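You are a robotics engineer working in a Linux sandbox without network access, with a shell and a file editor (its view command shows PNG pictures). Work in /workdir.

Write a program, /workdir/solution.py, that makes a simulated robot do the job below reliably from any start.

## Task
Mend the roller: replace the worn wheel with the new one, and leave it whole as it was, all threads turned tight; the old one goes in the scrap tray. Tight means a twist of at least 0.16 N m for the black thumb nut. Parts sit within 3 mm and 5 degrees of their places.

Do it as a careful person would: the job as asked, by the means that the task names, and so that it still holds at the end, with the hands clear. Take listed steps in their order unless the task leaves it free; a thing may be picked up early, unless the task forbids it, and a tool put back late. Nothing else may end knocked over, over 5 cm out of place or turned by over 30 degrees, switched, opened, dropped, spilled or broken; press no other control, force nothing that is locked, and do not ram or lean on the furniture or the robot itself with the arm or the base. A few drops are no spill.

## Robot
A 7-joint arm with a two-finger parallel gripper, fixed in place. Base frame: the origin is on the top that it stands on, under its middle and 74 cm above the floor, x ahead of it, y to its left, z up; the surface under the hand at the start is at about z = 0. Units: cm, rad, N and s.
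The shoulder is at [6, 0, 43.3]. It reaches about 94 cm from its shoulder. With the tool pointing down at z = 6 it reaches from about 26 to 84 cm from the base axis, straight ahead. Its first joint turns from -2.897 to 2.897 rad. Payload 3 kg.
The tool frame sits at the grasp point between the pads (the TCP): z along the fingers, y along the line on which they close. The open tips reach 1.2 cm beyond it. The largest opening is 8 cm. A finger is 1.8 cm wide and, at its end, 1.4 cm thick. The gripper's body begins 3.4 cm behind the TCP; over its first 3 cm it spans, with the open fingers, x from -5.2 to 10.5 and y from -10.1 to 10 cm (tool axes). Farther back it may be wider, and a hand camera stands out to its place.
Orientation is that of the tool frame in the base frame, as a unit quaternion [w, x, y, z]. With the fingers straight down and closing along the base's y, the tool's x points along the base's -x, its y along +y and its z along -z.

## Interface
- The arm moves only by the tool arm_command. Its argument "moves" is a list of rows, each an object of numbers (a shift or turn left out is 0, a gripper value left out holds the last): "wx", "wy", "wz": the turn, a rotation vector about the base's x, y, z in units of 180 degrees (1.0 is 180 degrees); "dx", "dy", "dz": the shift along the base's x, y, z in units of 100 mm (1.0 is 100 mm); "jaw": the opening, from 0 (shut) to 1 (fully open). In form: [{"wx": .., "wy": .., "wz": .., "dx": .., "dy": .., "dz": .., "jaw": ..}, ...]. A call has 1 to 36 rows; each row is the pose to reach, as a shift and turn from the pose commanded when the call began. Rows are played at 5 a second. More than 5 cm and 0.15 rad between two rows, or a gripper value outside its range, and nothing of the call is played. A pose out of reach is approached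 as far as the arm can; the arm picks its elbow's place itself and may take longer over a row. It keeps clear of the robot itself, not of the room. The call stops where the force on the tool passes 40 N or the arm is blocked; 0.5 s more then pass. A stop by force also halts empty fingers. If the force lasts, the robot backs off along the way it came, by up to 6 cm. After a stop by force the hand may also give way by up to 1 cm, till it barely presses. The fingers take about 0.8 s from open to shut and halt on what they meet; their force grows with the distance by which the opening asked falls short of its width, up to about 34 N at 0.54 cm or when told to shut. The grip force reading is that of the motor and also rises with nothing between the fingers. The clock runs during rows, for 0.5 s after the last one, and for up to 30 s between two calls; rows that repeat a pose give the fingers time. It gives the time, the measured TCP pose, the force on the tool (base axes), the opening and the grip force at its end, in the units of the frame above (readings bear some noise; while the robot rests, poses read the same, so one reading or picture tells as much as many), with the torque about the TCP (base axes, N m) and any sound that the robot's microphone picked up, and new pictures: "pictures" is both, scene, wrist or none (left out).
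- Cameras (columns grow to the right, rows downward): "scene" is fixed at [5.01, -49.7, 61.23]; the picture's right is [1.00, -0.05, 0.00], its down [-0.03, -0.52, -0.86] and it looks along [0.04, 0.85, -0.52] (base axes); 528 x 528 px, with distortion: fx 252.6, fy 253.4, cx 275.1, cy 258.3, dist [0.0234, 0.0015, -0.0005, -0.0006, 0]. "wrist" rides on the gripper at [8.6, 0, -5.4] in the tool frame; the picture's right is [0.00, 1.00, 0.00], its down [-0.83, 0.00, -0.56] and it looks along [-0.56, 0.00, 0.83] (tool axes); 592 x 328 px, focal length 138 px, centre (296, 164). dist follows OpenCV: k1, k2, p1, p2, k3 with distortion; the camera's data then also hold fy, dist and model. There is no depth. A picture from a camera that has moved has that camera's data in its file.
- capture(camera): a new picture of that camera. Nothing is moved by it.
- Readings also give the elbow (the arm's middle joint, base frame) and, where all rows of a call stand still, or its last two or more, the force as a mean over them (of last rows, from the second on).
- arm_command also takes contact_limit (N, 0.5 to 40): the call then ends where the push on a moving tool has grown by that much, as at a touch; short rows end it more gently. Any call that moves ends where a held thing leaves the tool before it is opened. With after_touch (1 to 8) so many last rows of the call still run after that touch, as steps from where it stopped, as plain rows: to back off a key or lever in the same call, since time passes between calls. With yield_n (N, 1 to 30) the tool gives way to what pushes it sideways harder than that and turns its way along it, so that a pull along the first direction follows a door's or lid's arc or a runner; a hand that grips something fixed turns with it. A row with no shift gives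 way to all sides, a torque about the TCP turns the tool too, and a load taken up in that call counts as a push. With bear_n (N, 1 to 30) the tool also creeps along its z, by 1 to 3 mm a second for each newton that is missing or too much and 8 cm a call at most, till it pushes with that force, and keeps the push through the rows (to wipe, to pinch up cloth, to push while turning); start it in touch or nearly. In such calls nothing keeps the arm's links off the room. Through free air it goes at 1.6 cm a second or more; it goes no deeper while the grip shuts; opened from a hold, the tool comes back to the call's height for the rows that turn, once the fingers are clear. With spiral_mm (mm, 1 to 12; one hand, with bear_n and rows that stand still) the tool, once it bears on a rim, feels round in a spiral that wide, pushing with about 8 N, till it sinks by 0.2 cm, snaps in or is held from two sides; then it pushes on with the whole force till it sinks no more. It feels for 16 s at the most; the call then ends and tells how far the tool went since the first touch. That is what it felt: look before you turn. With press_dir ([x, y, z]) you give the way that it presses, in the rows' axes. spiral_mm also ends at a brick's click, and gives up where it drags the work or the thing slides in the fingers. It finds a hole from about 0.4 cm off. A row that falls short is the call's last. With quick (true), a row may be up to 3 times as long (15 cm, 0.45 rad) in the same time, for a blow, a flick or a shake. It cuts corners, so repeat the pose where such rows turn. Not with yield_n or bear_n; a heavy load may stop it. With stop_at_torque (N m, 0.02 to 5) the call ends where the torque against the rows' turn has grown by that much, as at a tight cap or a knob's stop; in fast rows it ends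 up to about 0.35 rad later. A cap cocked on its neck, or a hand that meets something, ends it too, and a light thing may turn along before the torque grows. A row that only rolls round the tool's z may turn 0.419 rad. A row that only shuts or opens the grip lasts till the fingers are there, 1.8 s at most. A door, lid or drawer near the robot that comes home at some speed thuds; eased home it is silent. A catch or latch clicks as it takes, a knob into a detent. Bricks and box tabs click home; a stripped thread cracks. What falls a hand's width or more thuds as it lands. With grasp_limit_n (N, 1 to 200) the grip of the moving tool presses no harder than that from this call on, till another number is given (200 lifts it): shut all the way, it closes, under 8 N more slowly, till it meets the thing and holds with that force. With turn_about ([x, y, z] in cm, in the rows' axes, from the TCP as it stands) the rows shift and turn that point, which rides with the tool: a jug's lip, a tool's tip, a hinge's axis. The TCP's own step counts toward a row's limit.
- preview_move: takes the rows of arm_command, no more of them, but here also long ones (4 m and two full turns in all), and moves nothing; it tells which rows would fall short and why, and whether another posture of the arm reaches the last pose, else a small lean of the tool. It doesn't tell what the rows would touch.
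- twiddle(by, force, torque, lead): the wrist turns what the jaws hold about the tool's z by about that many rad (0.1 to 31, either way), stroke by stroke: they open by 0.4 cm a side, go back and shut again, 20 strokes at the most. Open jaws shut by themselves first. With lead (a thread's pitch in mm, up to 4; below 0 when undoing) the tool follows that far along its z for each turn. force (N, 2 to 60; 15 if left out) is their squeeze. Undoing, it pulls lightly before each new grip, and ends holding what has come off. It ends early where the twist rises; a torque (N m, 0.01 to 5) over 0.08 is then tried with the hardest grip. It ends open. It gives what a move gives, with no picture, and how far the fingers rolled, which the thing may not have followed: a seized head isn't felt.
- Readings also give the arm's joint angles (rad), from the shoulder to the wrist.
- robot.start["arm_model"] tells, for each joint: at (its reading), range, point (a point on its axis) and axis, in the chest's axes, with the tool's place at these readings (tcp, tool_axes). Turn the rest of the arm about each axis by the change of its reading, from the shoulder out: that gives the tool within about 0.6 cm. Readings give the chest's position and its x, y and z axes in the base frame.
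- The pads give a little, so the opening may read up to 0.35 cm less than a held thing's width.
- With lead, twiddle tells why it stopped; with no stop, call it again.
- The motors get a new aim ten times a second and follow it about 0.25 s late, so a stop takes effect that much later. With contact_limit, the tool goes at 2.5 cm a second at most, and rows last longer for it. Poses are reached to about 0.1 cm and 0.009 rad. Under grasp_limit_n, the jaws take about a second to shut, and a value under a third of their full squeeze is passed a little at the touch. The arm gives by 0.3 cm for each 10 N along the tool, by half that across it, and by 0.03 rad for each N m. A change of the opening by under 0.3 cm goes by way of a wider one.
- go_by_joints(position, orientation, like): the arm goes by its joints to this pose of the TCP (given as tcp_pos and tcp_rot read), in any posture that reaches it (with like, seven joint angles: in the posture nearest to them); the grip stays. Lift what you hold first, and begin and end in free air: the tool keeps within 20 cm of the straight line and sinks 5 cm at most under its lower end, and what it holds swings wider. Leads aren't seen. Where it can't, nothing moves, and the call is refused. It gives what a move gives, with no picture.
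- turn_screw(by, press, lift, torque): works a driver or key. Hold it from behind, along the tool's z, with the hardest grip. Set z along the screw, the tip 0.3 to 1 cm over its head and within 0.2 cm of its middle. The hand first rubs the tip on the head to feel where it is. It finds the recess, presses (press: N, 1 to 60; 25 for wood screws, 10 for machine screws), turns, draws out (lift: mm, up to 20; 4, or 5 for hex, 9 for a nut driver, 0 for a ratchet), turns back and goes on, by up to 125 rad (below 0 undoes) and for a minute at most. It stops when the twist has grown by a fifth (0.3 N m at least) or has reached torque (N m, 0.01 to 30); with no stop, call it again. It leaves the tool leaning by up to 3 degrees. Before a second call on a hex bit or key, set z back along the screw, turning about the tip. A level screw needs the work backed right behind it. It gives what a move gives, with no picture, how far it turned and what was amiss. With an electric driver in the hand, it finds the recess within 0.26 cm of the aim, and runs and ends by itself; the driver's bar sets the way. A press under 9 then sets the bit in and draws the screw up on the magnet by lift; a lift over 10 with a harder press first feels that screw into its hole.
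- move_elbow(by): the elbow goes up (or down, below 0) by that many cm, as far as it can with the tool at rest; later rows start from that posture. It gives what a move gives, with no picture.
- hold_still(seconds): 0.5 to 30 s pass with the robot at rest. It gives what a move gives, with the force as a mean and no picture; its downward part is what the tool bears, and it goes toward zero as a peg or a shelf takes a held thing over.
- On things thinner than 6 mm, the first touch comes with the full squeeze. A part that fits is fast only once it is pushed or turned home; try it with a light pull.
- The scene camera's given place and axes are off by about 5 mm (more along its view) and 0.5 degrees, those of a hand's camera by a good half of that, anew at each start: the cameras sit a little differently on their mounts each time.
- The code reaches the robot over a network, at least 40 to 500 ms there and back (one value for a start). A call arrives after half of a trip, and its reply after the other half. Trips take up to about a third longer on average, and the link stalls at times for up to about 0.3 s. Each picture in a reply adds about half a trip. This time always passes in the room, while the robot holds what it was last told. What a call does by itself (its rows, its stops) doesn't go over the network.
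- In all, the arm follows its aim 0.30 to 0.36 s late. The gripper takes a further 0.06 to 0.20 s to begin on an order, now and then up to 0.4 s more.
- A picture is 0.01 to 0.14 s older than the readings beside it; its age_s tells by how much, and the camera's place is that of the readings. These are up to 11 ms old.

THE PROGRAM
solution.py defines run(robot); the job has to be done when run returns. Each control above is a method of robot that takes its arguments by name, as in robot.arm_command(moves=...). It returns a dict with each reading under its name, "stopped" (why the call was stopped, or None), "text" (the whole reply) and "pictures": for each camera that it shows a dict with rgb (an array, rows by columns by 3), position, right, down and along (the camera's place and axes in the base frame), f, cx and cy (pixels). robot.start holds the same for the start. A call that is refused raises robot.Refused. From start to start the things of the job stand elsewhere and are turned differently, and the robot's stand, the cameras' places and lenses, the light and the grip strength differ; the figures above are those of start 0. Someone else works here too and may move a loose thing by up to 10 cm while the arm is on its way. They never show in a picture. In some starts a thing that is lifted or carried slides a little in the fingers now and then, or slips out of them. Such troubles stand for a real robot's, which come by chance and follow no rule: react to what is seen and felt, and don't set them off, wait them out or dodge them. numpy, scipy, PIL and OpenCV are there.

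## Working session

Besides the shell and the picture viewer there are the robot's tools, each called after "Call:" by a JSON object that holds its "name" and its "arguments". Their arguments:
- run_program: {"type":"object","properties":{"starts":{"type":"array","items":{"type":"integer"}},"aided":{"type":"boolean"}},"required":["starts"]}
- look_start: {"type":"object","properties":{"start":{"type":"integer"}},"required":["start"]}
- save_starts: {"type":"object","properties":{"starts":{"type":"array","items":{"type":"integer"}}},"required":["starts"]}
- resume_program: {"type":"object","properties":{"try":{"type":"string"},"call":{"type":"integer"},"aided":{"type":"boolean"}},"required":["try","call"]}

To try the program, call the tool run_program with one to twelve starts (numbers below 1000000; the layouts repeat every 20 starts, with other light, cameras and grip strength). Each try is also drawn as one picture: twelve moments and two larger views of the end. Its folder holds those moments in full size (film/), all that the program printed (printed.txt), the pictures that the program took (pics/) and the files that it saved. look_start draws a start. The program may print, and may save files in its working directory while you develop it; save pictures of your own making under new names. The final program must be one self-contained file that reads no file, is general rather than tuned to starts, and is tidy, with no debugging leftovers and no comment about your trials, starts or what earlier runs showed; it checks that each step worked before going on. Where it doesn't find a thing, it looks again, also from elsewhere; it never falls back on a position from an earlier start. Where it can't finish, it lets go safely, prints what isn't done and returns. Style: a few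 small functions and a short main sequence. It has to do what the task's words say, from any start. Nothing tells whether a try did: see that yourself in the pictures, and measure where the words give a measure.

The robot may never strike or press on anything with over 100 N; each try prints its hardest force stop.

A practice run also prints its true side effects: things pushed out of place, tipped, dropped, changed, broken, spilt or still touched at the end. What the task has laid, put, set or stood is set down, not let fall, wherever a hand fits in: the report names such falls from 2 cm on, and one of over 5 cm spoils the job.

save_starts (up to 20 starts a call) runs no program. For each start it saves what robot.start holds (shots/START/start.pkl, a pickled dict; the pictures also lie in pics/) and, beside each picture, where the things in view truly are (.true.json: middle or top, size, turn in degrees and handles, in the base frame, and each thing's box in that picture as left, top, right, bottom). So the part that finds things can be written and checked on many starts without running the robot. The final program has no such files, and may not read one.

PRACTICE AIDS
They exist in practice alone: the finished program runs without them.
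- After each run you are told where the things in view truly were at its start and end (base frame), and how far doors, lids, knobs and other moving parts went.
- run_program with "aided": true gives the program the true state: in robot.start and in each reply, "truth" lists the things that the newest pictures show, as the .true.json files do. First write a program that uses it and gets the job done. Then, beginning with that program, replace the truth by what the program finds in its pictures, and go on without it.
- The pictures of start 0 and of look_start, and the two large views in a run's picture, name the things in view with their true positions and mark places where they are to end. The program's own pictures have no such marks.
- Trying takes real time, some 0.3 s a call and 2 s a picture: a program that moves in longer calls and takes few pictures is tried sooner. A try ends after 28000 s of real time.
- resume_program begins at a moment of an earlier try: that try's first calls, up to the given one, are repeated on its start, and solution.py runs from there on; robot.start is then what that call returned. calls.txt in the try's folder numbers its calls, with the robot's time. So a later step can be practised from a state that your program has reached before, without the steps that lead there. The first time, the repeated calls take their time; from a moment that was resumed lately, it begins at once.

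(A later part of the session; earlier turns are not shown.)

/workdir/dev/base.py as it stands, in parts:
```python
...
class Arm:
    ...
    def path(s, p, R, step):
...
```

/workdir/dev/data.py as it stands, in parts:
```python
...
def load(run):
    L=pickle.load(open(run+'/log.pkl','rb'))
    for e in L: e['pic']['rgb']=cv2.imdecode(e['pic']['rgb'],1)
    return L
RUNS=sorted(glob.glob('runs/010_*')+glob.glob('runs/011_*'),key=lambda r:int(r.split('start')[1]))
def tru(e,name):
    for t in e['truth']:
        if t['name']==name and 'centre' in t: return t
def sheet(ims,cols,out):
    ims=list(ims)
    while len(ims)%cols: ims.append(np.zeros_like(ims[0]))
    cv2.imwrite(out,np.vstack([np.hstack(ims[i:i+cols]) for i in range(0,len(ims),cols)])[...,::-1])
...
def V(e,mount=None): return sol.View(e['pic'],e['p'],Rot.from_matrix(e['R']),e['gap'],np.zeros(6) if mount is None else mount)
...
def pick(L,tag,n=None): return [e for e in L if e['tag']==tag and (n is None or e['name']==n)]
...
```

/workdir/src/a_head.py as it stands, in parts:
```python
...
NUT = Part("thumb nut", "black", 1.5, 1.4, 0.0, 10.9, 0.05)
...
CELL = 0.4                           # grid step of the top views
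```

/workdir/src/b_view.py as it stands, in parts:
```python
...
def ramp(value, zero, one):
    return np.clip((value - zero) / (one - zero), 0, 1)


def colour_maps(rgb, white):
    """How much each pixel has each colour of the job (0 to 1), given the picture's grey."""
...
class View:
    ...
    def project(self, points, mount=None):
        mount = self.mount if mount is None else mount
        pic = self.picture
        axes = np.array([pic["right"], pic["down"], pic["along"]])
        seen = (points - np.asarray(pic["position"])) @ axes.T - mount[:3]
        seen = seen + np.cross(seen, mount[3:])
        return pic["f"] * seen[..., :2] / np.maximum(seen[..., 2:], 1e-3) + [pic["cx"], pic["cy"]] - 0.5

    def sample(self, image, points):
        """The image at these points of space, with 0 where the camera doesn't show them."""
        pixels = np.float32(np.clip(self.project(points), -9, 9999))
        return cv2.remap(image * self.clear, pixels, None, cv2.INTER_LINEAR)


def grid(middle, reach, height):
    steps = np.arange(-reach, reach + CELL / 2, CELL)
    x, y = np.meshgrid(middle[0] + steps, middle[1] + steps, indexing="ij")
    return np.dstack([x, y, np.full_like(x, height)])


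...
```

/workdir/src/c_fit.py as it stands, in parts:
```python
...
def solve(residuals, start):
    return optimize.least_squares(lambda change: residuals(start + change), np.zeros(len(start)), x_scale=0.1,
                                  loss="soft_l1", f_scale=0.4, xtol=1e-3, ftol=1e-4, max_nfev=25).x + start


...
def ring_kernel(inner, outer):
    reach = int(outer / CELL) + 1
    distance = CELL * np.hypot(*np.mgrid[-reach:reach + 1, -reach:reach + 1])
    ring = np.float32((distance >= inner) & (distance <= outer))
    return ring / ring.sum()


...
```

View /workdir/v/a.png

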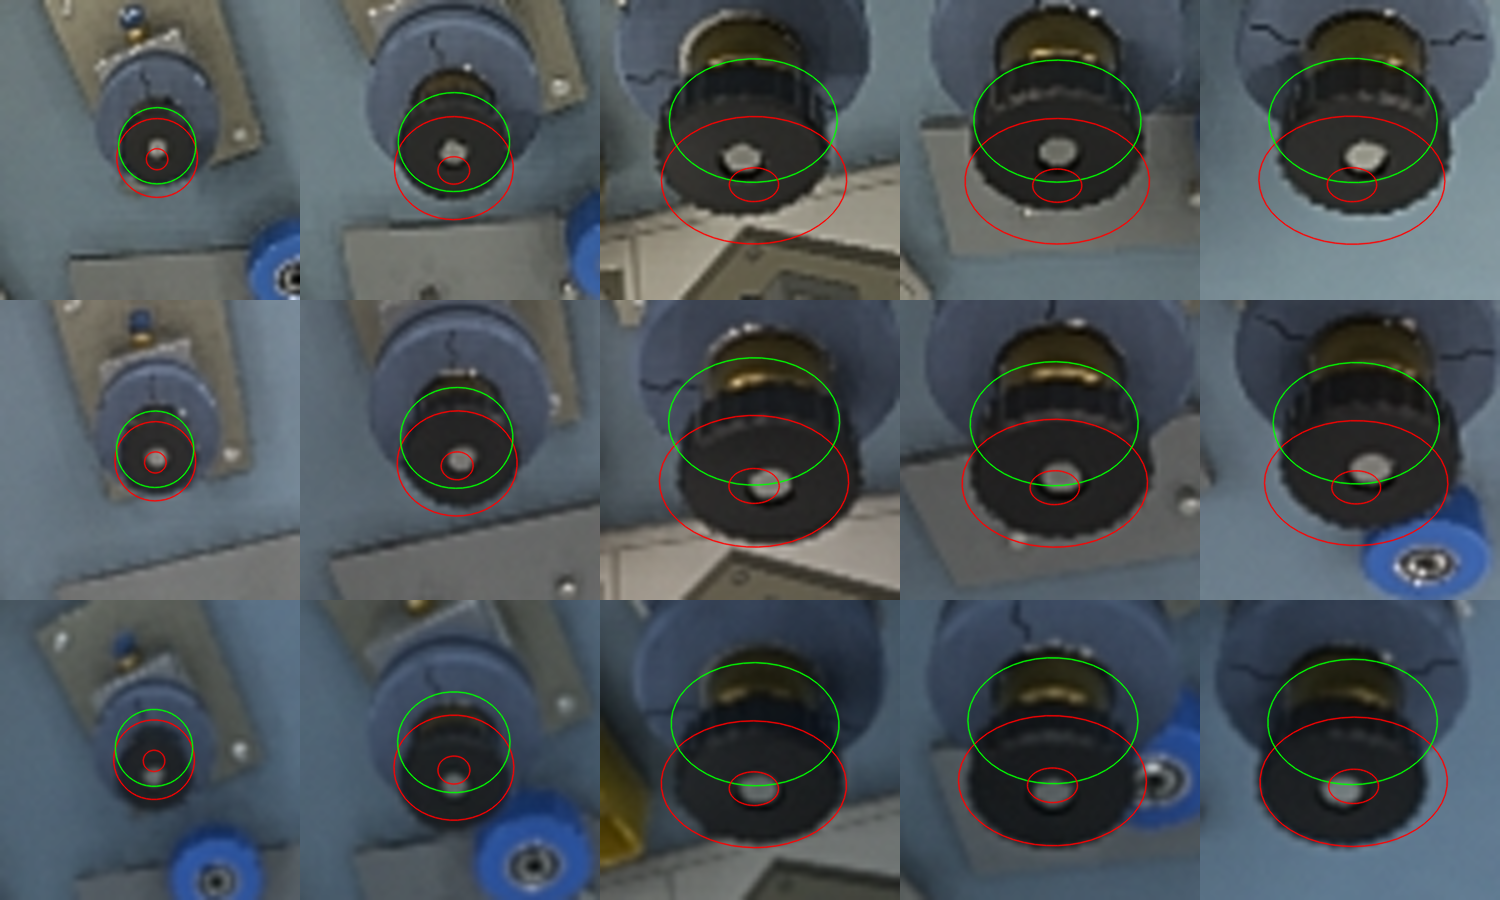

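```bash
cd /workdir && ls . dev src runs v | head -150 && cat src/a_head.py src/b_view.py src/c_fit.py
```

```text
.:
dev
pics
runs
shots
sol.py
solution.py
src
start0
v

dev:
base.py
data.py
e1.py
e2.py
e3.py
e4.py
e5.py
e6.py
e7.py
mk.sh
mont.py
mounts.pkl
pr.sh
slides.py
t_cal.py

runs:
002_start0
003_start0
004_start0
005_start0
006_start0
007_start0
008_start0
009_start0
010_start1
010_start2
010_start5
011_start10
011_start11
011_start12
011_start13
011_start15
011_start19
011_start3
011_start4
011_start6
011_start7
011_start8
011_start9

src:
a_head.py
b_view.py
c_fit.py

v:
a.png
b.png
scenes.png
wrists.png
wrists2.png
"""Mend the centring roller: take off nut, collar and worn wheel, fit the new wheel, rebuild.

Lengths are in cm in the robot's base frame, whose z = 0 is the table top; angles are in rad.
"""
from collections import namedtuple

import cv2
import numpy as np
from scipy import ndimage, optimize
from scipy.spatial.transform import Rotation

# Every part is a ring. hole: radius of the differently coloured middle of its face;
# seat: height of its foot on the roller; grip: height of the TCP over its top when held.
Part = namedtuple("Part", "name colour radius height hole seat grip")
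NUT = Part("thumb nut", "black", 1.5, 1.4, 0.0, 10.9, 0.05)
COLLAR = Part("brass collar", "brass", 1.1, 1.2, 0.0, 9.6, 0.25)
WORN = Part("worn wheel", "faded", 2.6, 2.6, 1.2, 7.0, -0.25)
NEW = Part("new wheel", "blue", 2.6, 2.6, 1.2, 7.0, -0.25)

UP = np.array([0.0, 0.0, 1.0])
CELL = 0.4                           # grid step of the top views


# ---------------------------------------------------------------- pictures

def ramp(value, zero, one):
    return np.clip((value - zero) / (one - zero), 0, 1)


def colour_maps(rgb, white):
    """How much each pixel has each colour of the job (0 to 1), given the picture's grey."""
    level = np.log((rgb.astype(np.float32) + 4) / (np.float32(white) + 4))
    blue = level[..., 2] - level[..., 0]
    green = level[..., 1] - (level[..., 0] + level[..., 2]) / 2
    light = level.mean(-1)
    calm_blue, calm_green = (cv2.GaussianBlur(c, (0, 0), 1.0) for c in (blue, green))
    bluish = ramp(calm_blue, 0.09, 0.16) * ramp(calm_blue, 0.55, 0.42)
    return {
        "black": ramp(light, -0.7, -1.1) * ramp(abs(blue), 0.5, 0.25),
        "blue": ramp(blue, 0.35, 0.8),
        "brass": ramp(blue, 0.1, -0.35) * ramp(green, 0.03, 0.09) * ramp(calm_green, 0.36, 0.28),
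        "yellow": ramp(blue, -0.5, -0.9) * ramp(green, 0.15, 0.25),
        "faded": bluish * ramp(calm_green, 0.01, -0.015),
        "table": bluish * ramp(calm_green, -0.02, 0.005) * ramp(light, -0.9, -0.7),
    }


def box_corners(x, y, z):
    return np.array([[a, b, c] for a in x for b in y for c in z], float)


class View:
    """A wrist picture with its camera; mount (shift, turn) corrects the camera's given place."""

    def __init__(self, picture, tool_pos, tool_rot, gap, mount):
        self.picture, self.mount = picture, mount
        rgb = picture["rgb"]
        rows, cols = rgb.shape[:2]
        gripper_body = rgb[int(0.9 * rows):, cols // 4:3 * cols // 4]
        self.maps = colour_maps(rgb, np.median(gripper_body.reshape(-1, 3), 0))
        hand = np.zeros((rows, cols), np.uint8)
        hand[int(0.8 * rows):] = 1
        for side in (-1, 1):
            pad = box_corners((-1.1, 1.1), side * (gap / 2 + np.array([-0.3, 1.6])), (-0.9, 1.4))
            stem = box_corners((-1.3, 1.3), side * (gap / 2 + np.array([0.0, 3.0])), (-3.4,))
            outline = self.project(tool_pos + tool_rot.apply(np.vstack([pad, stem])))
            cv2.fillConvexPoly(hand, cv2.convexHull(np.int32(outline.round())), 1)
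        self.clear = 1 - np.float32(hand)

    def project(self, points, mount=None):
        mount = self.mount if mount is None else mount
        pic = self.picture
        axes = np.array([pic["right"], pic["down"], pic["along"]])
        seen = (points - np.asarray(pic["position"])) @ axes.T - mount[:3]
        seen = seen + np.cross(seen, mount[3:])
        return pic["f"] * seen[..., :2] / np.maximum(seen[..., 2:], 1e-3) + [pic["cx"], pic["cy"]] - 0.5

    def sample(self, image, points):
        """The image at these points of space, with 0 where the camera doesn't show them."""
        pixels = np.float32(np.clip(self.project(points), -9, 9999))
        return cv2.remap(image * self.clear, pixels, None, cv2.INTER_LINEAR)


def grid(middle, reach, height):
    steps = np.arange(-reach, reach + CELL / 2, CELL)
    x, y = np.meshgrid(middle[0] + steps, middle[1] + steps, indexing="ij")
    return np.dstack([x, y, np.full_like(x, height)])


# ---------------------------------------------------------------- fitting rings to pictures

CIRCLE = np.array([[np.cos(a), np.sin(a)] for a in np.linspace(0, 2 * np.pi, 48, endpoint=False)])


def rims(centre, axis, radius, levels):
    across = np.cross(axis, [0.6, 0.0, 0.8] if abs(axis @ [0.6, 0.0, 0.8]) < 0.9 else [0.0, 1.0, 0.0])
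    across /= np.linalg.norm(across)
    rim = centre + radius * CIRCLE @ np.array([across, np.cross(axis, across)])
    return np.vstack([rim + level * axis for level in levels])


def outside(pixels, shape):
    """Distance in px from the convex outline of these image points; below 0 inside."""
    return (pixels @ CIRCLE.T - (shape @ CIRCLE.T).max(0)).max(1)


class Patch:
    """The pixels round a part in one view, to compare with the part drawn at a trial pose."""

    def __init__(self, view, part, centre, axis, border):
        self.view, self.part = view, part
        shape = self.outline(centre, axis)
        size = view.clear.shape[::-1]
        low, high = (np.clip(np.int32(b), 0, size) for b in (shape.min(0) - border, shape.max(0) + border + 1))
        pixels = np.mgrid[low[0]:high[0], low[1]:high[1]].reshape(2, -1).T
        keep = (view.clear[pixels[:, 1], pixels[:, 0]] > 0) & (outside(pixels, shape) < border)
        self.pixels = pixels[keep]
        self.seen = view.maps[part.colour][self.pixels[:, 1], self.pixels[:, 0]]
        self.area = cv2.contourArea(cv2.convexHull(np.float32(shape)))

    def outline(self, centre, axis, mount=None):
        half = self.part.height / 2
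        return self.view.project(rims(centre, axis, self.part.radius, (-half, half)), mount)

    def drawn(self, centre, axis, swell=0.0, mount=None):
        cover = 0.5 - 0.5 * np.tanh(outside(self.pixels, self.outline(centre, axis, mount)) - swell)
        if self.part.hole:
            face = np.sign(axis @ (self.view.picture["position"] - centre)) * self.part.height / 2
            hole = self.view.project(rims(centre, axis, self.part.hole, (face,)), mount)
            cover *= 0.5 + 0.5 * np.tanh(outside(self.pixels, hole) + swell)
        return cover

    def match(self, centre, axis, swell=0.0):
        """Overlap of the drawn and the seen part, 0 to 1; 0 where it is mostly out of sight."""
        drawn = self.drawn(centre, axis, swell)
        if drawn.sum() < 0.4 * self.area:
            return 0.0
        return np.minimum(drawn, self.seen).sum() / np.maximum(drawn, self.seen).sum()


Pose = namedtuple("Pose", "centre axis match")


def solve(residuals, start):
    return optimize.least_squares(lambda change: residuals(start + change), np.zeros(len(start)), x_scale=0.1,
                                  loss="soft_l1", f_scale=0.4, xtol=1e-3, ftol=1e-4, max_nfev=25).x + start


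def fit_part(part, views, centre, axis=UP, spread=(3, 3, 1), tilt_spread=0.3):
    """The pose that explains the views best, near a guess that is good to about these spreads."""
    sideways = rims(np.zeros(3), axis, 1.0, (0,))[[0, len(CIRCLE) // 4]]
    scale = np.r_[spread, tilt_spread, tilt_spread, 0.4]

    def unpack(values):
        shift, turn, swell = np.split(values * np.minimum(scale, 1), [3, 5])
        return centre + shift, Rotation.from_rotvec(turn @ sideways).apply(axis), swell[0]

    def residuals(values):
        errors = [patch.drawn(*unpack(values)) - patch.seen for patch in patches]
        return np.concatenate(errors + [0.5 * values / np.maximum(scale, 1)])

    values = np.zeros(6)
    for border in (7, 3):
        patches = [Patch(view, part, *unpack(values)[:2], border) for view in views]
        values = solve(residuals, values)
    middle, up, _ = unpack(values)
    return Pose(middle, up if up[2] >= 0 else -up, min(patch.match(*unpack(values)) for patch in patches))


def calibrate(views, axle):
    """The axle's place and the camera's mounting error, from views of the nut from several sides."""
    nut = NUT._replace(hole=0.36)
    scale = np.array([0.3, 0.3, 0.3, 0.006, 0.006, 0.006, 0.5])

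    def unpack(values):
        centre = np.r_[axle + values[:2], nut.seat + nut.height / 2]
        return centre, UP, values[8] * scale[6], values[2:8] * scale[:6]

    def residuals(values):
        return np.concatenate([patch.drawn(*unpack(values)) - patch.seen for patch in patches] + [0.7 * values[2:]])

    values = np.zeros(9)
    for border in (8, 5, 3):
        patches = [Patch(view, nut, unpack(values)[0], UP, border) for view in views]
        values = solve(residuals, values)
        for view in views:
            view.mount = unpack(values)[3]
    centre, _, swell, mount = unpack(values)
    return centre[:2], mount, min(patch.match(centre, UP, swell) for patch in patches)


def ring_kernel(inner, outer):
    reach = int(outer / CELL) + 1
    distance = CELL * np.hypot(*np.mgrid[-reach:reach + 1, -reach:reach + 1])
    ring = np.float32((distance >= inner) & (distance <= outer))
    return ring / ring.sum()


def likeness(view, part, points):
    """For each point of a level grid, how well the top of the part lying there would show."""
    top = view.sample(view.maps[part.colour], points)
    face = cv2.filter2D(top, -1, ring_kernel(1.15 * part.hole, 0.85 * part.radius))
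    return face - cv2.filter2D(top, -1, ring_kernel(part.radius + 0.4, part.radius + 1.2))


def peaks(score, points, least, count):
    """The places of the highest local maxima of a top view."""
    tops = (score == ndimage.maximum_filter(score, int(4 / CELL))) & (score > least)
    return points[tops][np.argsort(-score[tops])[:count]]


def spot_roller(views, middle):
    """The axle's rough place: where all views show the black nut over the worn wheel, or None."""
    points = grid(middle, 32, NUT.seat + NUT.height)
    wheel_tops = grid(middle, 32, WORN.seat + WORN.height)
    ring = ring_kernel(1.7, WORN.radius)
    score = np.min([np.minimum(likeness(view, NUT, points),
                               1.5 * cv2.filter2D(view.sample(view.maps["faded"], wheel_tops), -1, ring))
                    for view in views], 0)
    found = peaks(score, points, 0.25, 1)
    return found[0, :2] if len(found) else None
```

```bash
cd /workdir && cat dev/base.py dev/e7.py dev/data.py dev/t_cal.py dev/mk.sh
```

```text
import numpy as np, cv2, pickle, time
from scipy.spatial.transform import Rotation as Rot

def down(yaw, lean=0.0):
    return Rot.from_euler('z', yaw) * Rot.from_euler('y', np.pi - lean)

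class Arm:
    def __init__(s, robot):
        s.r = robot; s.last = robot.start; s.sync()
    def sync(s):
        s.cp, s.cR = s.p, s.R
    def take(s, rep, name=''):
        s.last = rep
        return rep
    @property
    def p(s): return np.array(s.last['tcp_pos'], float)
    @property
    def R(s):
        w,x,y,z = s.last['tcp_rot']; return Rot.from_quat([x,y,z,w])
    def path(s, p, R, step):
        p0, R0 = s.cp, s.cR
        p = p0 if p is None else np.asarray(p,float)
        R = R0 if R is None else R
        x,y,z,w = (R*R0.inv()).as_quat()
        spin = 2*np.arctan2(z,w)
        az = lambda q: np.arctan2(q[1], q[0]-6)
        q7 = s.last['joint angles'][6] + az(p) - az(p0)
        spin += 2*np.pi*np.round((q7 - spin + 0.785)/(2*np.pi))
        swing = (Rot.from_euler('z',-spin)*R*R0.inv()).as_rotvec()
        n = max(1,int(np.ceil(max(np.linalg.norm(p-p0)/step, (abs(spin)+np.linalg.norm(swing))/0.13))))
        return [(p0+(p-p0)*t, Rot.from_euler('z',spin*t)*Rot.from_rotvec(swing*t)*R0) for t in np.arange(1,n+1)/n]
    def rows(s, poses, jaw=None):
        out=[]
        for p,R in poses:
            r = dict(zip(('dx','dy','dz','wx','wy','wz'), [float(v) for v in np.r_[(p-s.cp)/10, (R*s.cR.inv()).as_rotvec()/np.pi]]))
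            if jaw is not None: r['jaw']=float(jaw)
            out.append(r)
        return out
    def go(s, p=None, R=None, step=3.0, jaw=None, hold=1, pictures=None, **kw):
        poses = s.path(p,R,step); poses += [poses[-1]]*hold
        while poses:
            part, poses = poses[:22], poses[22:]
            if pictures and not poses: kw['pictures']=pictures
            s.take(s.r.arm_command(moves=s.rows(part,jaw), **kw))
            if s.last['stopped']:
                d = part[-1][0]-s.cp
                s.cp = s.cp + d*np.dot(s.p-s.cp,d)/max(d@d,1e-9); break
            s.cp, s.cR = part[-1]
        return s.last
    def jaw(s, j, **kw):
        return s.take(s.r.arm_command(moves=[{'jaw':float(j)}], **kw))
    def show(s, tag):
        l=s.last
        known=('clock','tcp_','wrist_f','ft_t','finger_gap','grip_f','chest','elbow','joint','mean f')
        rest=' | '.join(x for x in l['text'].split('\n') if not x.startswith(known))
        print('##',tag, l['clock'], l['tcp_pos'], 'err',(s.p-s.cp).round(2), (s.R*s.cR.inv()).as_rotvec().round(3), 'F',l.get('mean force',l['wrist_force']), 'T',l['ft_torque'], 'gap',l['finger_gap'],l['grip_force'], rest)
def truth(rep, name):
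    for t in rep.get('truth',[]):
        if t['name']==name and 'centre' in t: return t
def tr(rep, *names):
    for n in names:
        t=truth(rep,n)
        if t: print('      T',n,t['centre'],t['yaw'],t['tilt'])
import functools
_F=open("log.txt","w")
print=functools.partial(print,file=_F,flush=True)
N,C,W,NW='black thumb nut','brass collar','worn wheel','new wheel'
H={N:1.4,C:1.2,W:2.6,NW:2.6}; D={N:3,C:2.2,W:5.2,NW:5.2}
def run(robot):
    a = Arm(robot); LOG=[]; T={}
    def upd(rep):
        for t in rep.get('truth',[]):
            if 'centre' in t: T[t['name']]=t
    def snap(tag, name=None):
        r=robot.capture(camera='wrist'); upd(r)
        pic=dict(r['pictures']['wrist']); pic['rgb']=cv2.imencode('.png',pic['rgb'])[1]
        LOG.append(dict(tag=tag,name=name,pic=pic,p=a.p,R=a.R.as_matrix(),gap=a.last['finger_gap'],truth=r['truth']))
        if name:
            t=truth(r,name)
            if t: print(tag,name,a.last['clock'],'at',t['centre'],'tilt',t['tilt'],'inhand',a.R.inv().apply(t['centre']-a.p).round(2),'gap',a.last['finger_gap'], a.last['stopped'] or '')
            else: print(tag,name,'NOT SEEN')
    def pos(n): return np.array(T[n]['centre'])
    rad=lambda q: np.arctan2(q[1],q[0]-6)
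    def travel(xy,R,z=17,jaw=None):
        if a.p[2]<z-0.5: a.go([*a.cp[:2],z],step=2,hold=0)
        r=a.go([*xy,max(z,0)],R,jaw=jaw,hold=2)
        if r['stopped']: a.show('travel')
    upd(robot.start)
    try:
        c=pos(N)[:2]; yaw0=rad(c); R0=down(yaw0)
        travel(c*0.85,R0,32); snap('survey')
        if 'scrap tray' not in T: 
            travel(c,R0,32); snap('survey')
        tray=pos('scrap tray')[:2]
        travel(tray,down(rad(tray)),32); snap('survey')
        travel(c,R0,32); snap('survey')
        a.go([*c,22],R0,hold=2); snap('cal')
        for dy in (-1.5,0,1.5,3.0):
            a.go([*c,14.5],down(yaw0+dy),hold=2); snap('cal')
        a.go([*c,14.5],R0)
        u=(tray-c)/np.linalg.norm(tray-c); u=Rot.from_euler('z',0.3218).apply([*u,0])[:2]
        tray=pos('scrap tray')[:2]
        ang=np.radians(T['scrap tray']['yaw']); ux=np.array([np.cos(ang),np.sin(ang)]); uy=np.array([-ux[1],ux[0]])
        spots=[c+ux*i+uy*j for j in (-15,-23) for i in (8,0,-8,-16)]
        spots=[s for s in spots if np.linalg.norm(s-pos(NW)[:2])>8]
        def put(name,xy,z,R=None):
            R=down(rad(xy)) if R is None else R
            travel(xy,R); snap('carried',name)
            a.go([*xy,z+1.3],hold=2); snap('low',name)
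            a.go([*xy,z-1],step=0.25,contact_limit=3)
            a.jaw(min(1,(D[name]+2)/8)); a.go([*xy,z+4],hold=2); snap('put',name)
        def grab(name,p,R,f=25):
            a.go(p,R,step=0.5,contact_limit=8,hold=2,jaw=min(1,(D[name]+2.5)/8))
            if a.last['stopped']: a.show('grab')
            a.jaw(0,grasp_limit_n=f); snap('grip',name)
        def fetch(name,lean=0,yaw=None):
            for i in range(4):
                w=pos(name); R=down(rad(w) if yaw is None else yaw,lean); z=R.apply([0,0,1])
                g=w+[0,0,H[name]/2+{N:0.05,C:0.2}.get(name,-0.3)]
                travel((g-z*12)[:2],R,jaw=1); snap('far',name)
                a.go(g-z*4,R,hold=2); snap('near',name)
                if np.linalg.norm(pos(name)-w)>0.3: print('MOVED'); continue
                grab(name,g,R); a.go(g-z*3,step=1,hold=2); snap('lifted',name)
                if a.last['finger_gap']>1: return R
            raise RuntimeError('fetch')
        def mount(name,seat):
            for i in range(3):
                travel(c,R0); a.go([*c,13+H[name]],hold=2); snap('over',name)
                if a.last['finger_gap']>1: break
                print('LOST'); fetch(name)
            off=pos(name)-a.p; zs=seat+H[name]/2-off[2]
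            a.go([*(c-off[:2]),a.cp[2]],hold=1)
            a.go([*(c-off[:2]),zs-0.5],step=0.25,contact_limit=3)
            for i in range(4):
                if a.p[2]<zs+0.2: break
                a.take(robot.arm_command(moves=[{}]*3,bear_n=8,spiral_mm=5)); a.sync(); a.show('spiral')
            snap('seated',name)
        a.go([*c,12.35],R0,jaw=0.65,step=0.5)
        for i in range(6):
            a.take(robot.twiddle(by=-31,force=20,lead=-1.25)); a.sync(); a.show('undo')
            if a.last['stopped']: break
        snap('grip',N)
        a.go([*c,15],step=0.5,hold=2); snap('lifted',N)
        put(N,spots[0],1.45)
        travel(c,R0,jaw=0.7); a.go([*c,14.5],hold=2); snap('stack',C)
        grab(C,[*c,11.0],R0); a.go([*a.cp[:2],14.5],step=0.5,hold=2); snap('lifted',C)
        put(C,spots[1],1.4)
        travel(c,R0,jaw=1); a.go([*c,14.5],hold=2); snap('stack',W)
        grab(W,[*c,9.3],R0); a.go([*a.cp[:2],15.5],step=0.5,hold=2); snap('lifted',W)
        put(W,pos('scrap tray')[:2],2.7)
        travel(c,R0,jaw=1); snap('bare',NW)
        w=pos(NW); d=c-w[:2]; dist=np.linalg.norm(d)
        if dist<12:
            yaw=np.arctan2(d[1],d[0]); lean=0.3 if dist<8.5 else 0
        else: yaw=rad(w); lean=0.3 if np.hypot(w[0]-6,w[1])>76 else 0
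        R=fetch(NW,lean,yaw)
        put(NW,spots[2],2.4,down(rad(spots[2]),lean))
        for name,seat in ((NW,7.0),(C,9.6),(N,11.63)):
            fetch(name); mount(name,seat)
            if name!=N:
                a.jaw(min(1,(D[name]+2.5)/8)); a.go([*c,14.5],step=1,hold=2); snap('mounted',name)
        for i in range(6):
            a.take(robot.twiddle(by=31,force=20,lead=1.25,torque=0.25)); a.sync(); a.show('do up')
            if a.last['stopped']: break
        a.go([*c,14.5],step=1,hold=2,jaw=1); snap('mounted',N)
        a.go([*c,25],hold=2); snap('end',N)
    finally:
        pickle.dump(LOG,open('log.pkl','wb'))
import pickle, glob, cv2, numpy as np
def load(run):
    L=pickle.load(open(run+'/log.pkl','rb'))
    for e in L: e['pic']['rgb']=cv2.imdecode(e['pic']['rgb'],1)
    return L
RUNS=sorted(glob.glob('runs/010_*')+glob.glob('runs/011_*'),key=lambda r:int(r.split('start')[1]))
def tru(e,name):
    for t in e['truth']:
        if t['name']==name and 'centre' in t: return t
def sheet(ims,cols,out):
    ims=list(ims)
    while len(ims)%cols: ims.append(np.zeros_like(ims[0]))
    cv2.imwrite(out,np.vstack([np.hstack(ims[i:i+cols]) for i in range(0,len(ims),cols)])[...,::-1])
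import sys; sys.path.insert(0,'/workdir')
import sol
from scipy.spatial.transform import Rotation as Rot
np.set_printoptions(precision=2,suppress=True,linewidth=200)
def V(e,mount=None): return sol.View(e['pic'],e['p'],Rot.from_matrix(e['R']),e['gap'],np.zeros(6) if mount is None else mount)
def paint(v):
    m=v.maps; o=np.zeros(m['blue'].shape+(3,))+128
    for k,c in dict(table=(150,220,220),faded=(200,0,200),black=(0,0,0),blue=(0,0,255),yellow=(255,255,0),brass=(255,100,0)).items():
        o=o*(1-m[k][...,None])+m[k][...,None]*c
    return np.uint8(o*(0.5+0.5*v.clear[...,None]))
def pick(L,tag,n=None): return [e for e in L if e['tag']==tag and (n is None or e['name']==n)]
def overlay(v,part,centre,axis=None,size=60,k=5,mount=None,painted=False):
    axis=sol.UP if axis is None else axis
    centre=np.asarray(centre,float)
    u=v.project(centre,mount); x0,y0=np.int32(u-size//2)
    src=paint(v) if painted else v.picture['rgb']
    im=cv2.copyMakeBorder(src,200,200,200,200,0)[y0+200:y0+200+size,x0+200:x0+200+size]
    im=cv2.resize(im,None,fx=k,fy=k,interpolation=cv2.INTER_CUBIC)
    for rad,lev in ((part.radius,part.height/2),(part.radius,-part.height/2),(part.hole or 0.4,part.height/2)):
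        p=(v.project(sol.rims(centre,axis,rad,(lev,)),mount)-[x0,y0]+0.5)*k-0.5
        cv2.polylines(im,[np.int32(p*8)],True,(255,0,0) if lev>0 else (0,255,0),1,cv2.LINE_AA,3)
    return im
import sys,time; sys.path.insert(0,'dev')
from data import *
M={}
for r in RUNS:
    L=load(r); c=np.array(tru(pick(L,'cal')[0],'black thumb nut')['centre'][:2])
    S=pick(L,'survey'); sv=[V(e) for e in S]
    g=sol.spot_roller(sv[-2:],S[-2]['p'][:2]); g1=sol.spot_roller(sv[-2:-1],S[-2]['p'][:2])
    t=time.time()
    ax,m,q=sol.calibrate([V(e) for e in pick(L,'cal')]+sv[-2:],g)
    M[r]=m
    print(r[-7:],'rough',g-c,None if g1 is None else g1-c,'fine',ax-c,'mount',m[:3],(m[3:]*57.3),'q %.2f'%q,'%.1fs'%(time.time()-t))
pickle.dump(M,open('dev/mounts.pkl','wb'))
#!/bin/bash
cd /workdir; cat src/[a-z]_*.py > sol.py
```

View /workdir/start0/pics/000_scene.png

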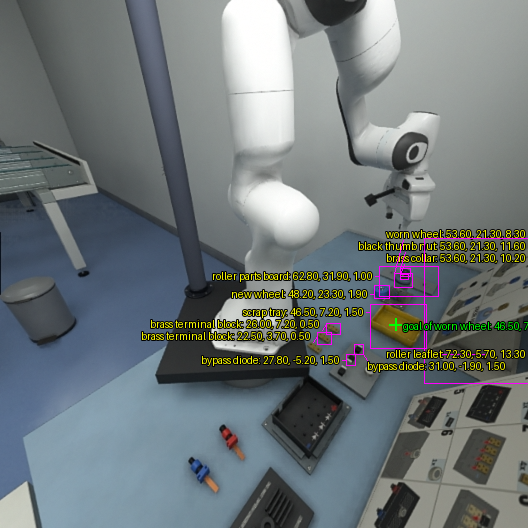

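```bash
cd /workdir && bash dev/mk.sh && cat > dev/t1.py <<'E'
import sys; sys.path.insert(0,'dev')
from data import *
ims=[]
for r in RUNS[:4]:
    L=load(r)
    for e in pick(L,'cal'):
        t=tru(e,'black thumb nut'); v=V(e)
        u=v.project(np.array(t['centre'])); x0,y0=np.int32(u-35)
        im=e['pic']['rgb'][y0:y0+70,x0:x0+70]
        im=np.uint8(255*(im/255.)**0.6)
        ims.append(cv2.resize(im,None,fx=4,fy=4,interpolation=cv2.INTER_CUBIC))
sheet(ims,5,'v/a.png')
E
python3 dev/t1.py
```

```text
(no output)
```

View /workdir/v/a.png

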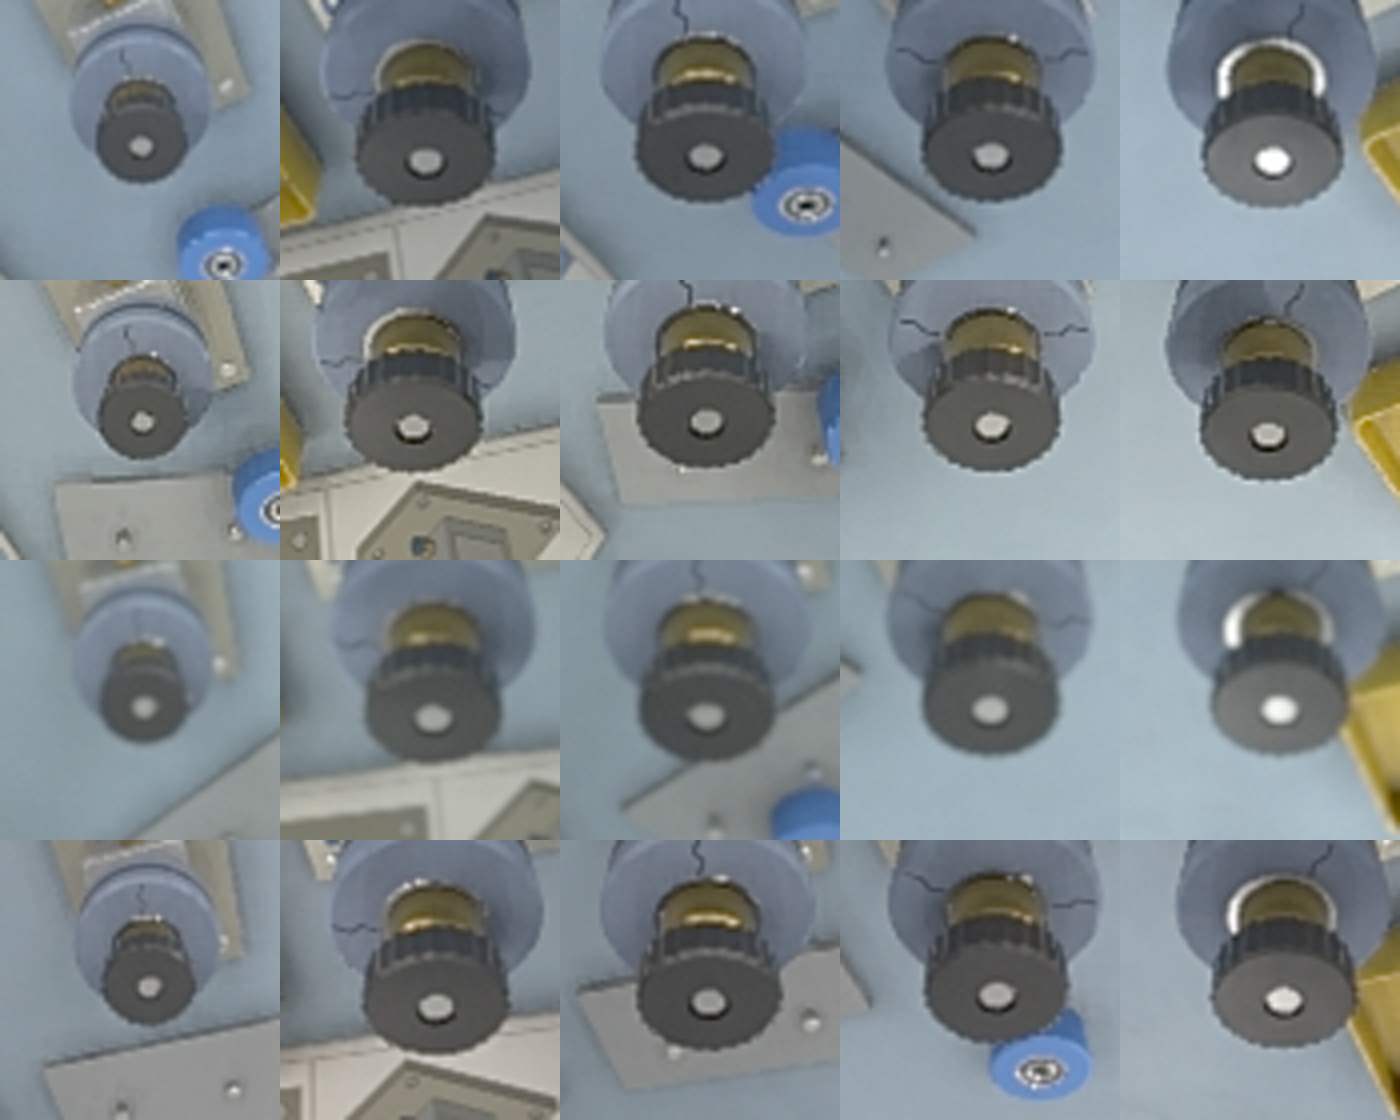

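```bash
cd /workdir && python3 - <<'E'
import re
s=open('src/c_fit.py').read()
a=s.index('def calibrate'); b=s.index('def ring_kernel')
s=s[:a]+'''def tip_pixel(view, near, reach):
    """Where the view shows the axle's bright tip in the dark nut, near this place; or None."""
    step = 0.05
    points = grid(near, reach + NUT.radius, TIP, step)
    light = view.sample(view.light, points)
    ring = np.uint8(ring_kernel(0.8, 1.1, step) > 0)
    contrast = cv2.filter2D(light, -1, ring_kernel(0, 0.25, step)) - cv2.dilate(light, ring)
    contrast[np.linalg.norm(points[..., :2] - near, axis=-1) > reach] = 0
    best = np.unravel_index(contrast.argmax(), contrast.shape)
    if contrast[best] < 0.1:
        return None
    weight = ramp(light, light[best] - 0.7 * contrast[best], light[best] - 0.2 * contrast[best])
    weight *= np.linalg.norm(points - points[best], axis=-1) < 0.7
    return view.project(np.tensordot(weight, points, 2) / weight.sum())


def calibrate(views, near):
    """The axle's place, the camera's mounting error and the misfit (px), from views of the tip."""
    scale = np.array([0.25, 0.25, 0.25, 0.005, 0.005, 0.005]) / 0.25
    sightings = [(view, tip_pixel(view, near, 2.0)) for view in views]
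    sightings = [(view, pixel) for view, pixel in sightings if pixel is not None]

    def misses(values):
        tip = np.r_[near + values[:2], TIP]
        return np.ravel([view.project(tip, values[2:] * scale) - pixel for view, pixel in sightings])

    values = solve(lambda values: np.r_[misses(values), values[2:]], np.zeros(8))
    return near + values[:2], values[2:] * scale, misses(values)


'''+s[b:]
s=s.replace('''def ring_kernel(inner, outer):
    reach = int(outer / CELL) + 1
    distance = CELL * np''','''def ring_kernel(inner, outer, step=CELL):
    reach = int(outer / step) + 1
    distance = step * np''')
open('src/c_fit.py','w').write(s)
s=open('src/b_view.py').read()
s=s.replace('''def grid(middle, reach, height):
    steps = np.arange(-reach, reach + CELL / 2, CELL)''','''def grid(middle, reach, height, step=CELL):
    steps = np.arange(-reach, reach + step / 2, step)''')
s=s.replace('''        self.maps = colour_maps(rgb, np.median(gripper_body.reshape(-1, 3), 0))
''','''        white = np.median(gripper_body.reshape(-1, 3), 0)
        self.maps = colour_maps(rgb, white)
        self.light = np.float32(rgb / white).mean(-1)
''')
open('src/b_view.py','w').write(s)
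s=open('src/a_head.py').read()
s=s.replace("UP = np","TIP = 12.2                           # height of the axle's tip\nUP = np")
open('src/a_head.py','w').write(s)
s=open('dev/t_cal.py').read()
s=s.replace("'q %.2f'%q","q")
open('dev/t_cal.py','w').write(s)
E
bash dev/mk.sh; python3 dev/t_cal.py
```

```text
_start1 rough [-0.63 -0.47] [-0.63 -0.47] fine [-0.05 -0.1 ] mount [-0.14  0.1  -0.14] [-0.16  0.24  0.14] [ 0.13  0.08  0.05 -0.01 -0.14  0.02  0.1  -0.09 -0.11  0.02  0.12  0.1  -0.1  -0.08] 0.4s
_start2 rough [-0.4  -0.58] [-0.8  -0.58] fine [-0.17 -0.09] mount [-0.05  0.28 -0.38] [-0.02  0.13 -0.11] [ 0.05 -0.06  0.22 -0.04 -0.13 -0.18 -0.1   0.04 -0.01  0.25  0.1  -0.04 -0.09  0.05] 0.3s
_start3 rough [-0.32 -0.5 ] [-0.72 -0.5 ] fine [ 0.09 -0.1 ] mount [-0.14  0.22 -0.19] [ 0.03 -0.14 -0.3 ] [ 0.05  0.    0.16  0.15  0.   -0.16  0.   -0.05 -0.15  0.09  0.09 -0.06 -0.22  0.01] 0.3s
_start4 rough [-0.34 -0.37] [-0.34 -0.37] fine [ 0.1  -0.15] mount [-0.25  0.13  0.11] [-0.01 -0.07  0.08] [-0.1  -0.01  0.09 -0.07 -0.17 -0.02  0.11  0.15 -0.02 -0.04 -0.07 -0.04  0.16  0.03] 0.2s
_start5 rough [-0.28 -0.26] [-0.28 -0.26] fine [ 0.13 -0.2 ] mount [-0.11  0.08 -0.08] [-0.13 -0.1  -0.05] [ 0.06 -0.09  0.01 -0.03 -0.06 -0.01  0.02  0.11  0.03 -0.04  0.03  0.03 -0.12  0.07] 0.2s
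_start6 rough [ 0.1  -0.05] [ 0.1  -0.05] fine [-0.13 -0.12] mount [-0.12 -0.26  0.03] [ 0.08 -0.13  0.11] [ 0.13 -0.06 -0.04 -0.03  0.    0.07 -0.03 -0.03  0.03 -0.   -0.06  0.06 -0.04 -0.04] 0.3s
_start7 rough [-0.55 -0.53] [-0.55 -0.53] fine [ 0.24 -0.  ] mount [-0.1   0.29  0.49] [-0.25  0.17  0.08] [ 0.16  0.1   0.21  0.17 -0.28 -0.2   0.2  -0.02 -0.29 -0.01  0.02 -0.02 -0.02  0.06] 0.3s
_start8 rough [-0.23 -0.2 ] [-0.23 -0.2 ] fine [-0.11  0.14] mount [ 0.03 -0.29  0.01] [ 0.02 -0.1   0.25] [-0.   -0.09  0.01 -0.07 -0.02 -0.03 -0.06  0.1   0.08  0.01 -0.09  0.12  0.07 -0.04] 0.3s
_start9 rough [-0.6  -0.89] [-0.6  -0.89] fine [-0.01 -0.18] mount [-0.08  0.11 -0.21] [-0.18  0.27 -0.08] [-0.24  0.11  0.    0.02  0.14 -0.07 -0.05 -0.1  -0.01  0.09  0.24  0.06 -0.02 -0.05] 0.3s
start10 rough [-0.06 -0.36] [-0.06 -0.76] fine [-0.01 -0.16] mount [ 0.08 -0.25 -0.17] [ 0.07  0.04 -0.02] [-0.11 -0.06  0.05 -0.23 -0.11  0.2   0.12 -0.   -0.01  0.03  0.04  0.03  0.02  0.  ] 0.3s
start11 rough [-0.26 -0.32] [-0.26 -0.32] fine [ 0.14 -0.01] mount [ 0.03 -0.21 -0.6 ] [ 0.21  0.12 -0.1 ] [-0.17 -0.01  0.13 -0.11 -0.08  0.01  0.04  0.03 -0.03  0.09  0.11 -0.01  0.   -0.06] 0.3s
start12 rough [ 0.26 -0.  ] [ 0.26 -0.4 ] fine [ 0.11 -0.1 ] mount [-0.  -0.3 -0.1] [-0.05 -0.1   0.25] [-0.08  0.08  0.02 -0.12 -0.02  0.1   0.1  -0.07 -0.05  0.02  0.01  0.26 -0.03 -0.23] 0.3s
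start13 rough [-0.76 -0.49] [-0.76 -0.49] fine [-0.16 -0.11] mount [-0.01 -0.05  0.66] [-0.25 -0.17  0.03] [ 0.02  0.17  0.13 -0.1  -0.16 -0.22  0.05  0.15 -0.    0.05 -0.02  0.1  -0.08 -0.06] 0.3s
start15 rough [-0.54  0.12] [-0.94  0.12] fine [-0.19  0.02] mount [-0.04  0.08 -0.68] [-0.12 -0.07 -0.09] [-0.18 -0.01  0.17 -0.01  0.01  0.01  0.1  -0.12 -0.17  0.12  0.15  0.12 -0.15 -0.06] 0.3s
start19 rough [-0.31 -0.48] [-0.31 -0.48] fine [-0.11  0.21] mount [ 0.17  0.07 -0.26] [0.11 0.02 0.03] [ 0.1   0.03 -0.02  0.2   0.13 -0.03 -0.06 -0.14 -0.07  0.01 -0.01  0.03 -0.05 -0.11] 0.3s
```

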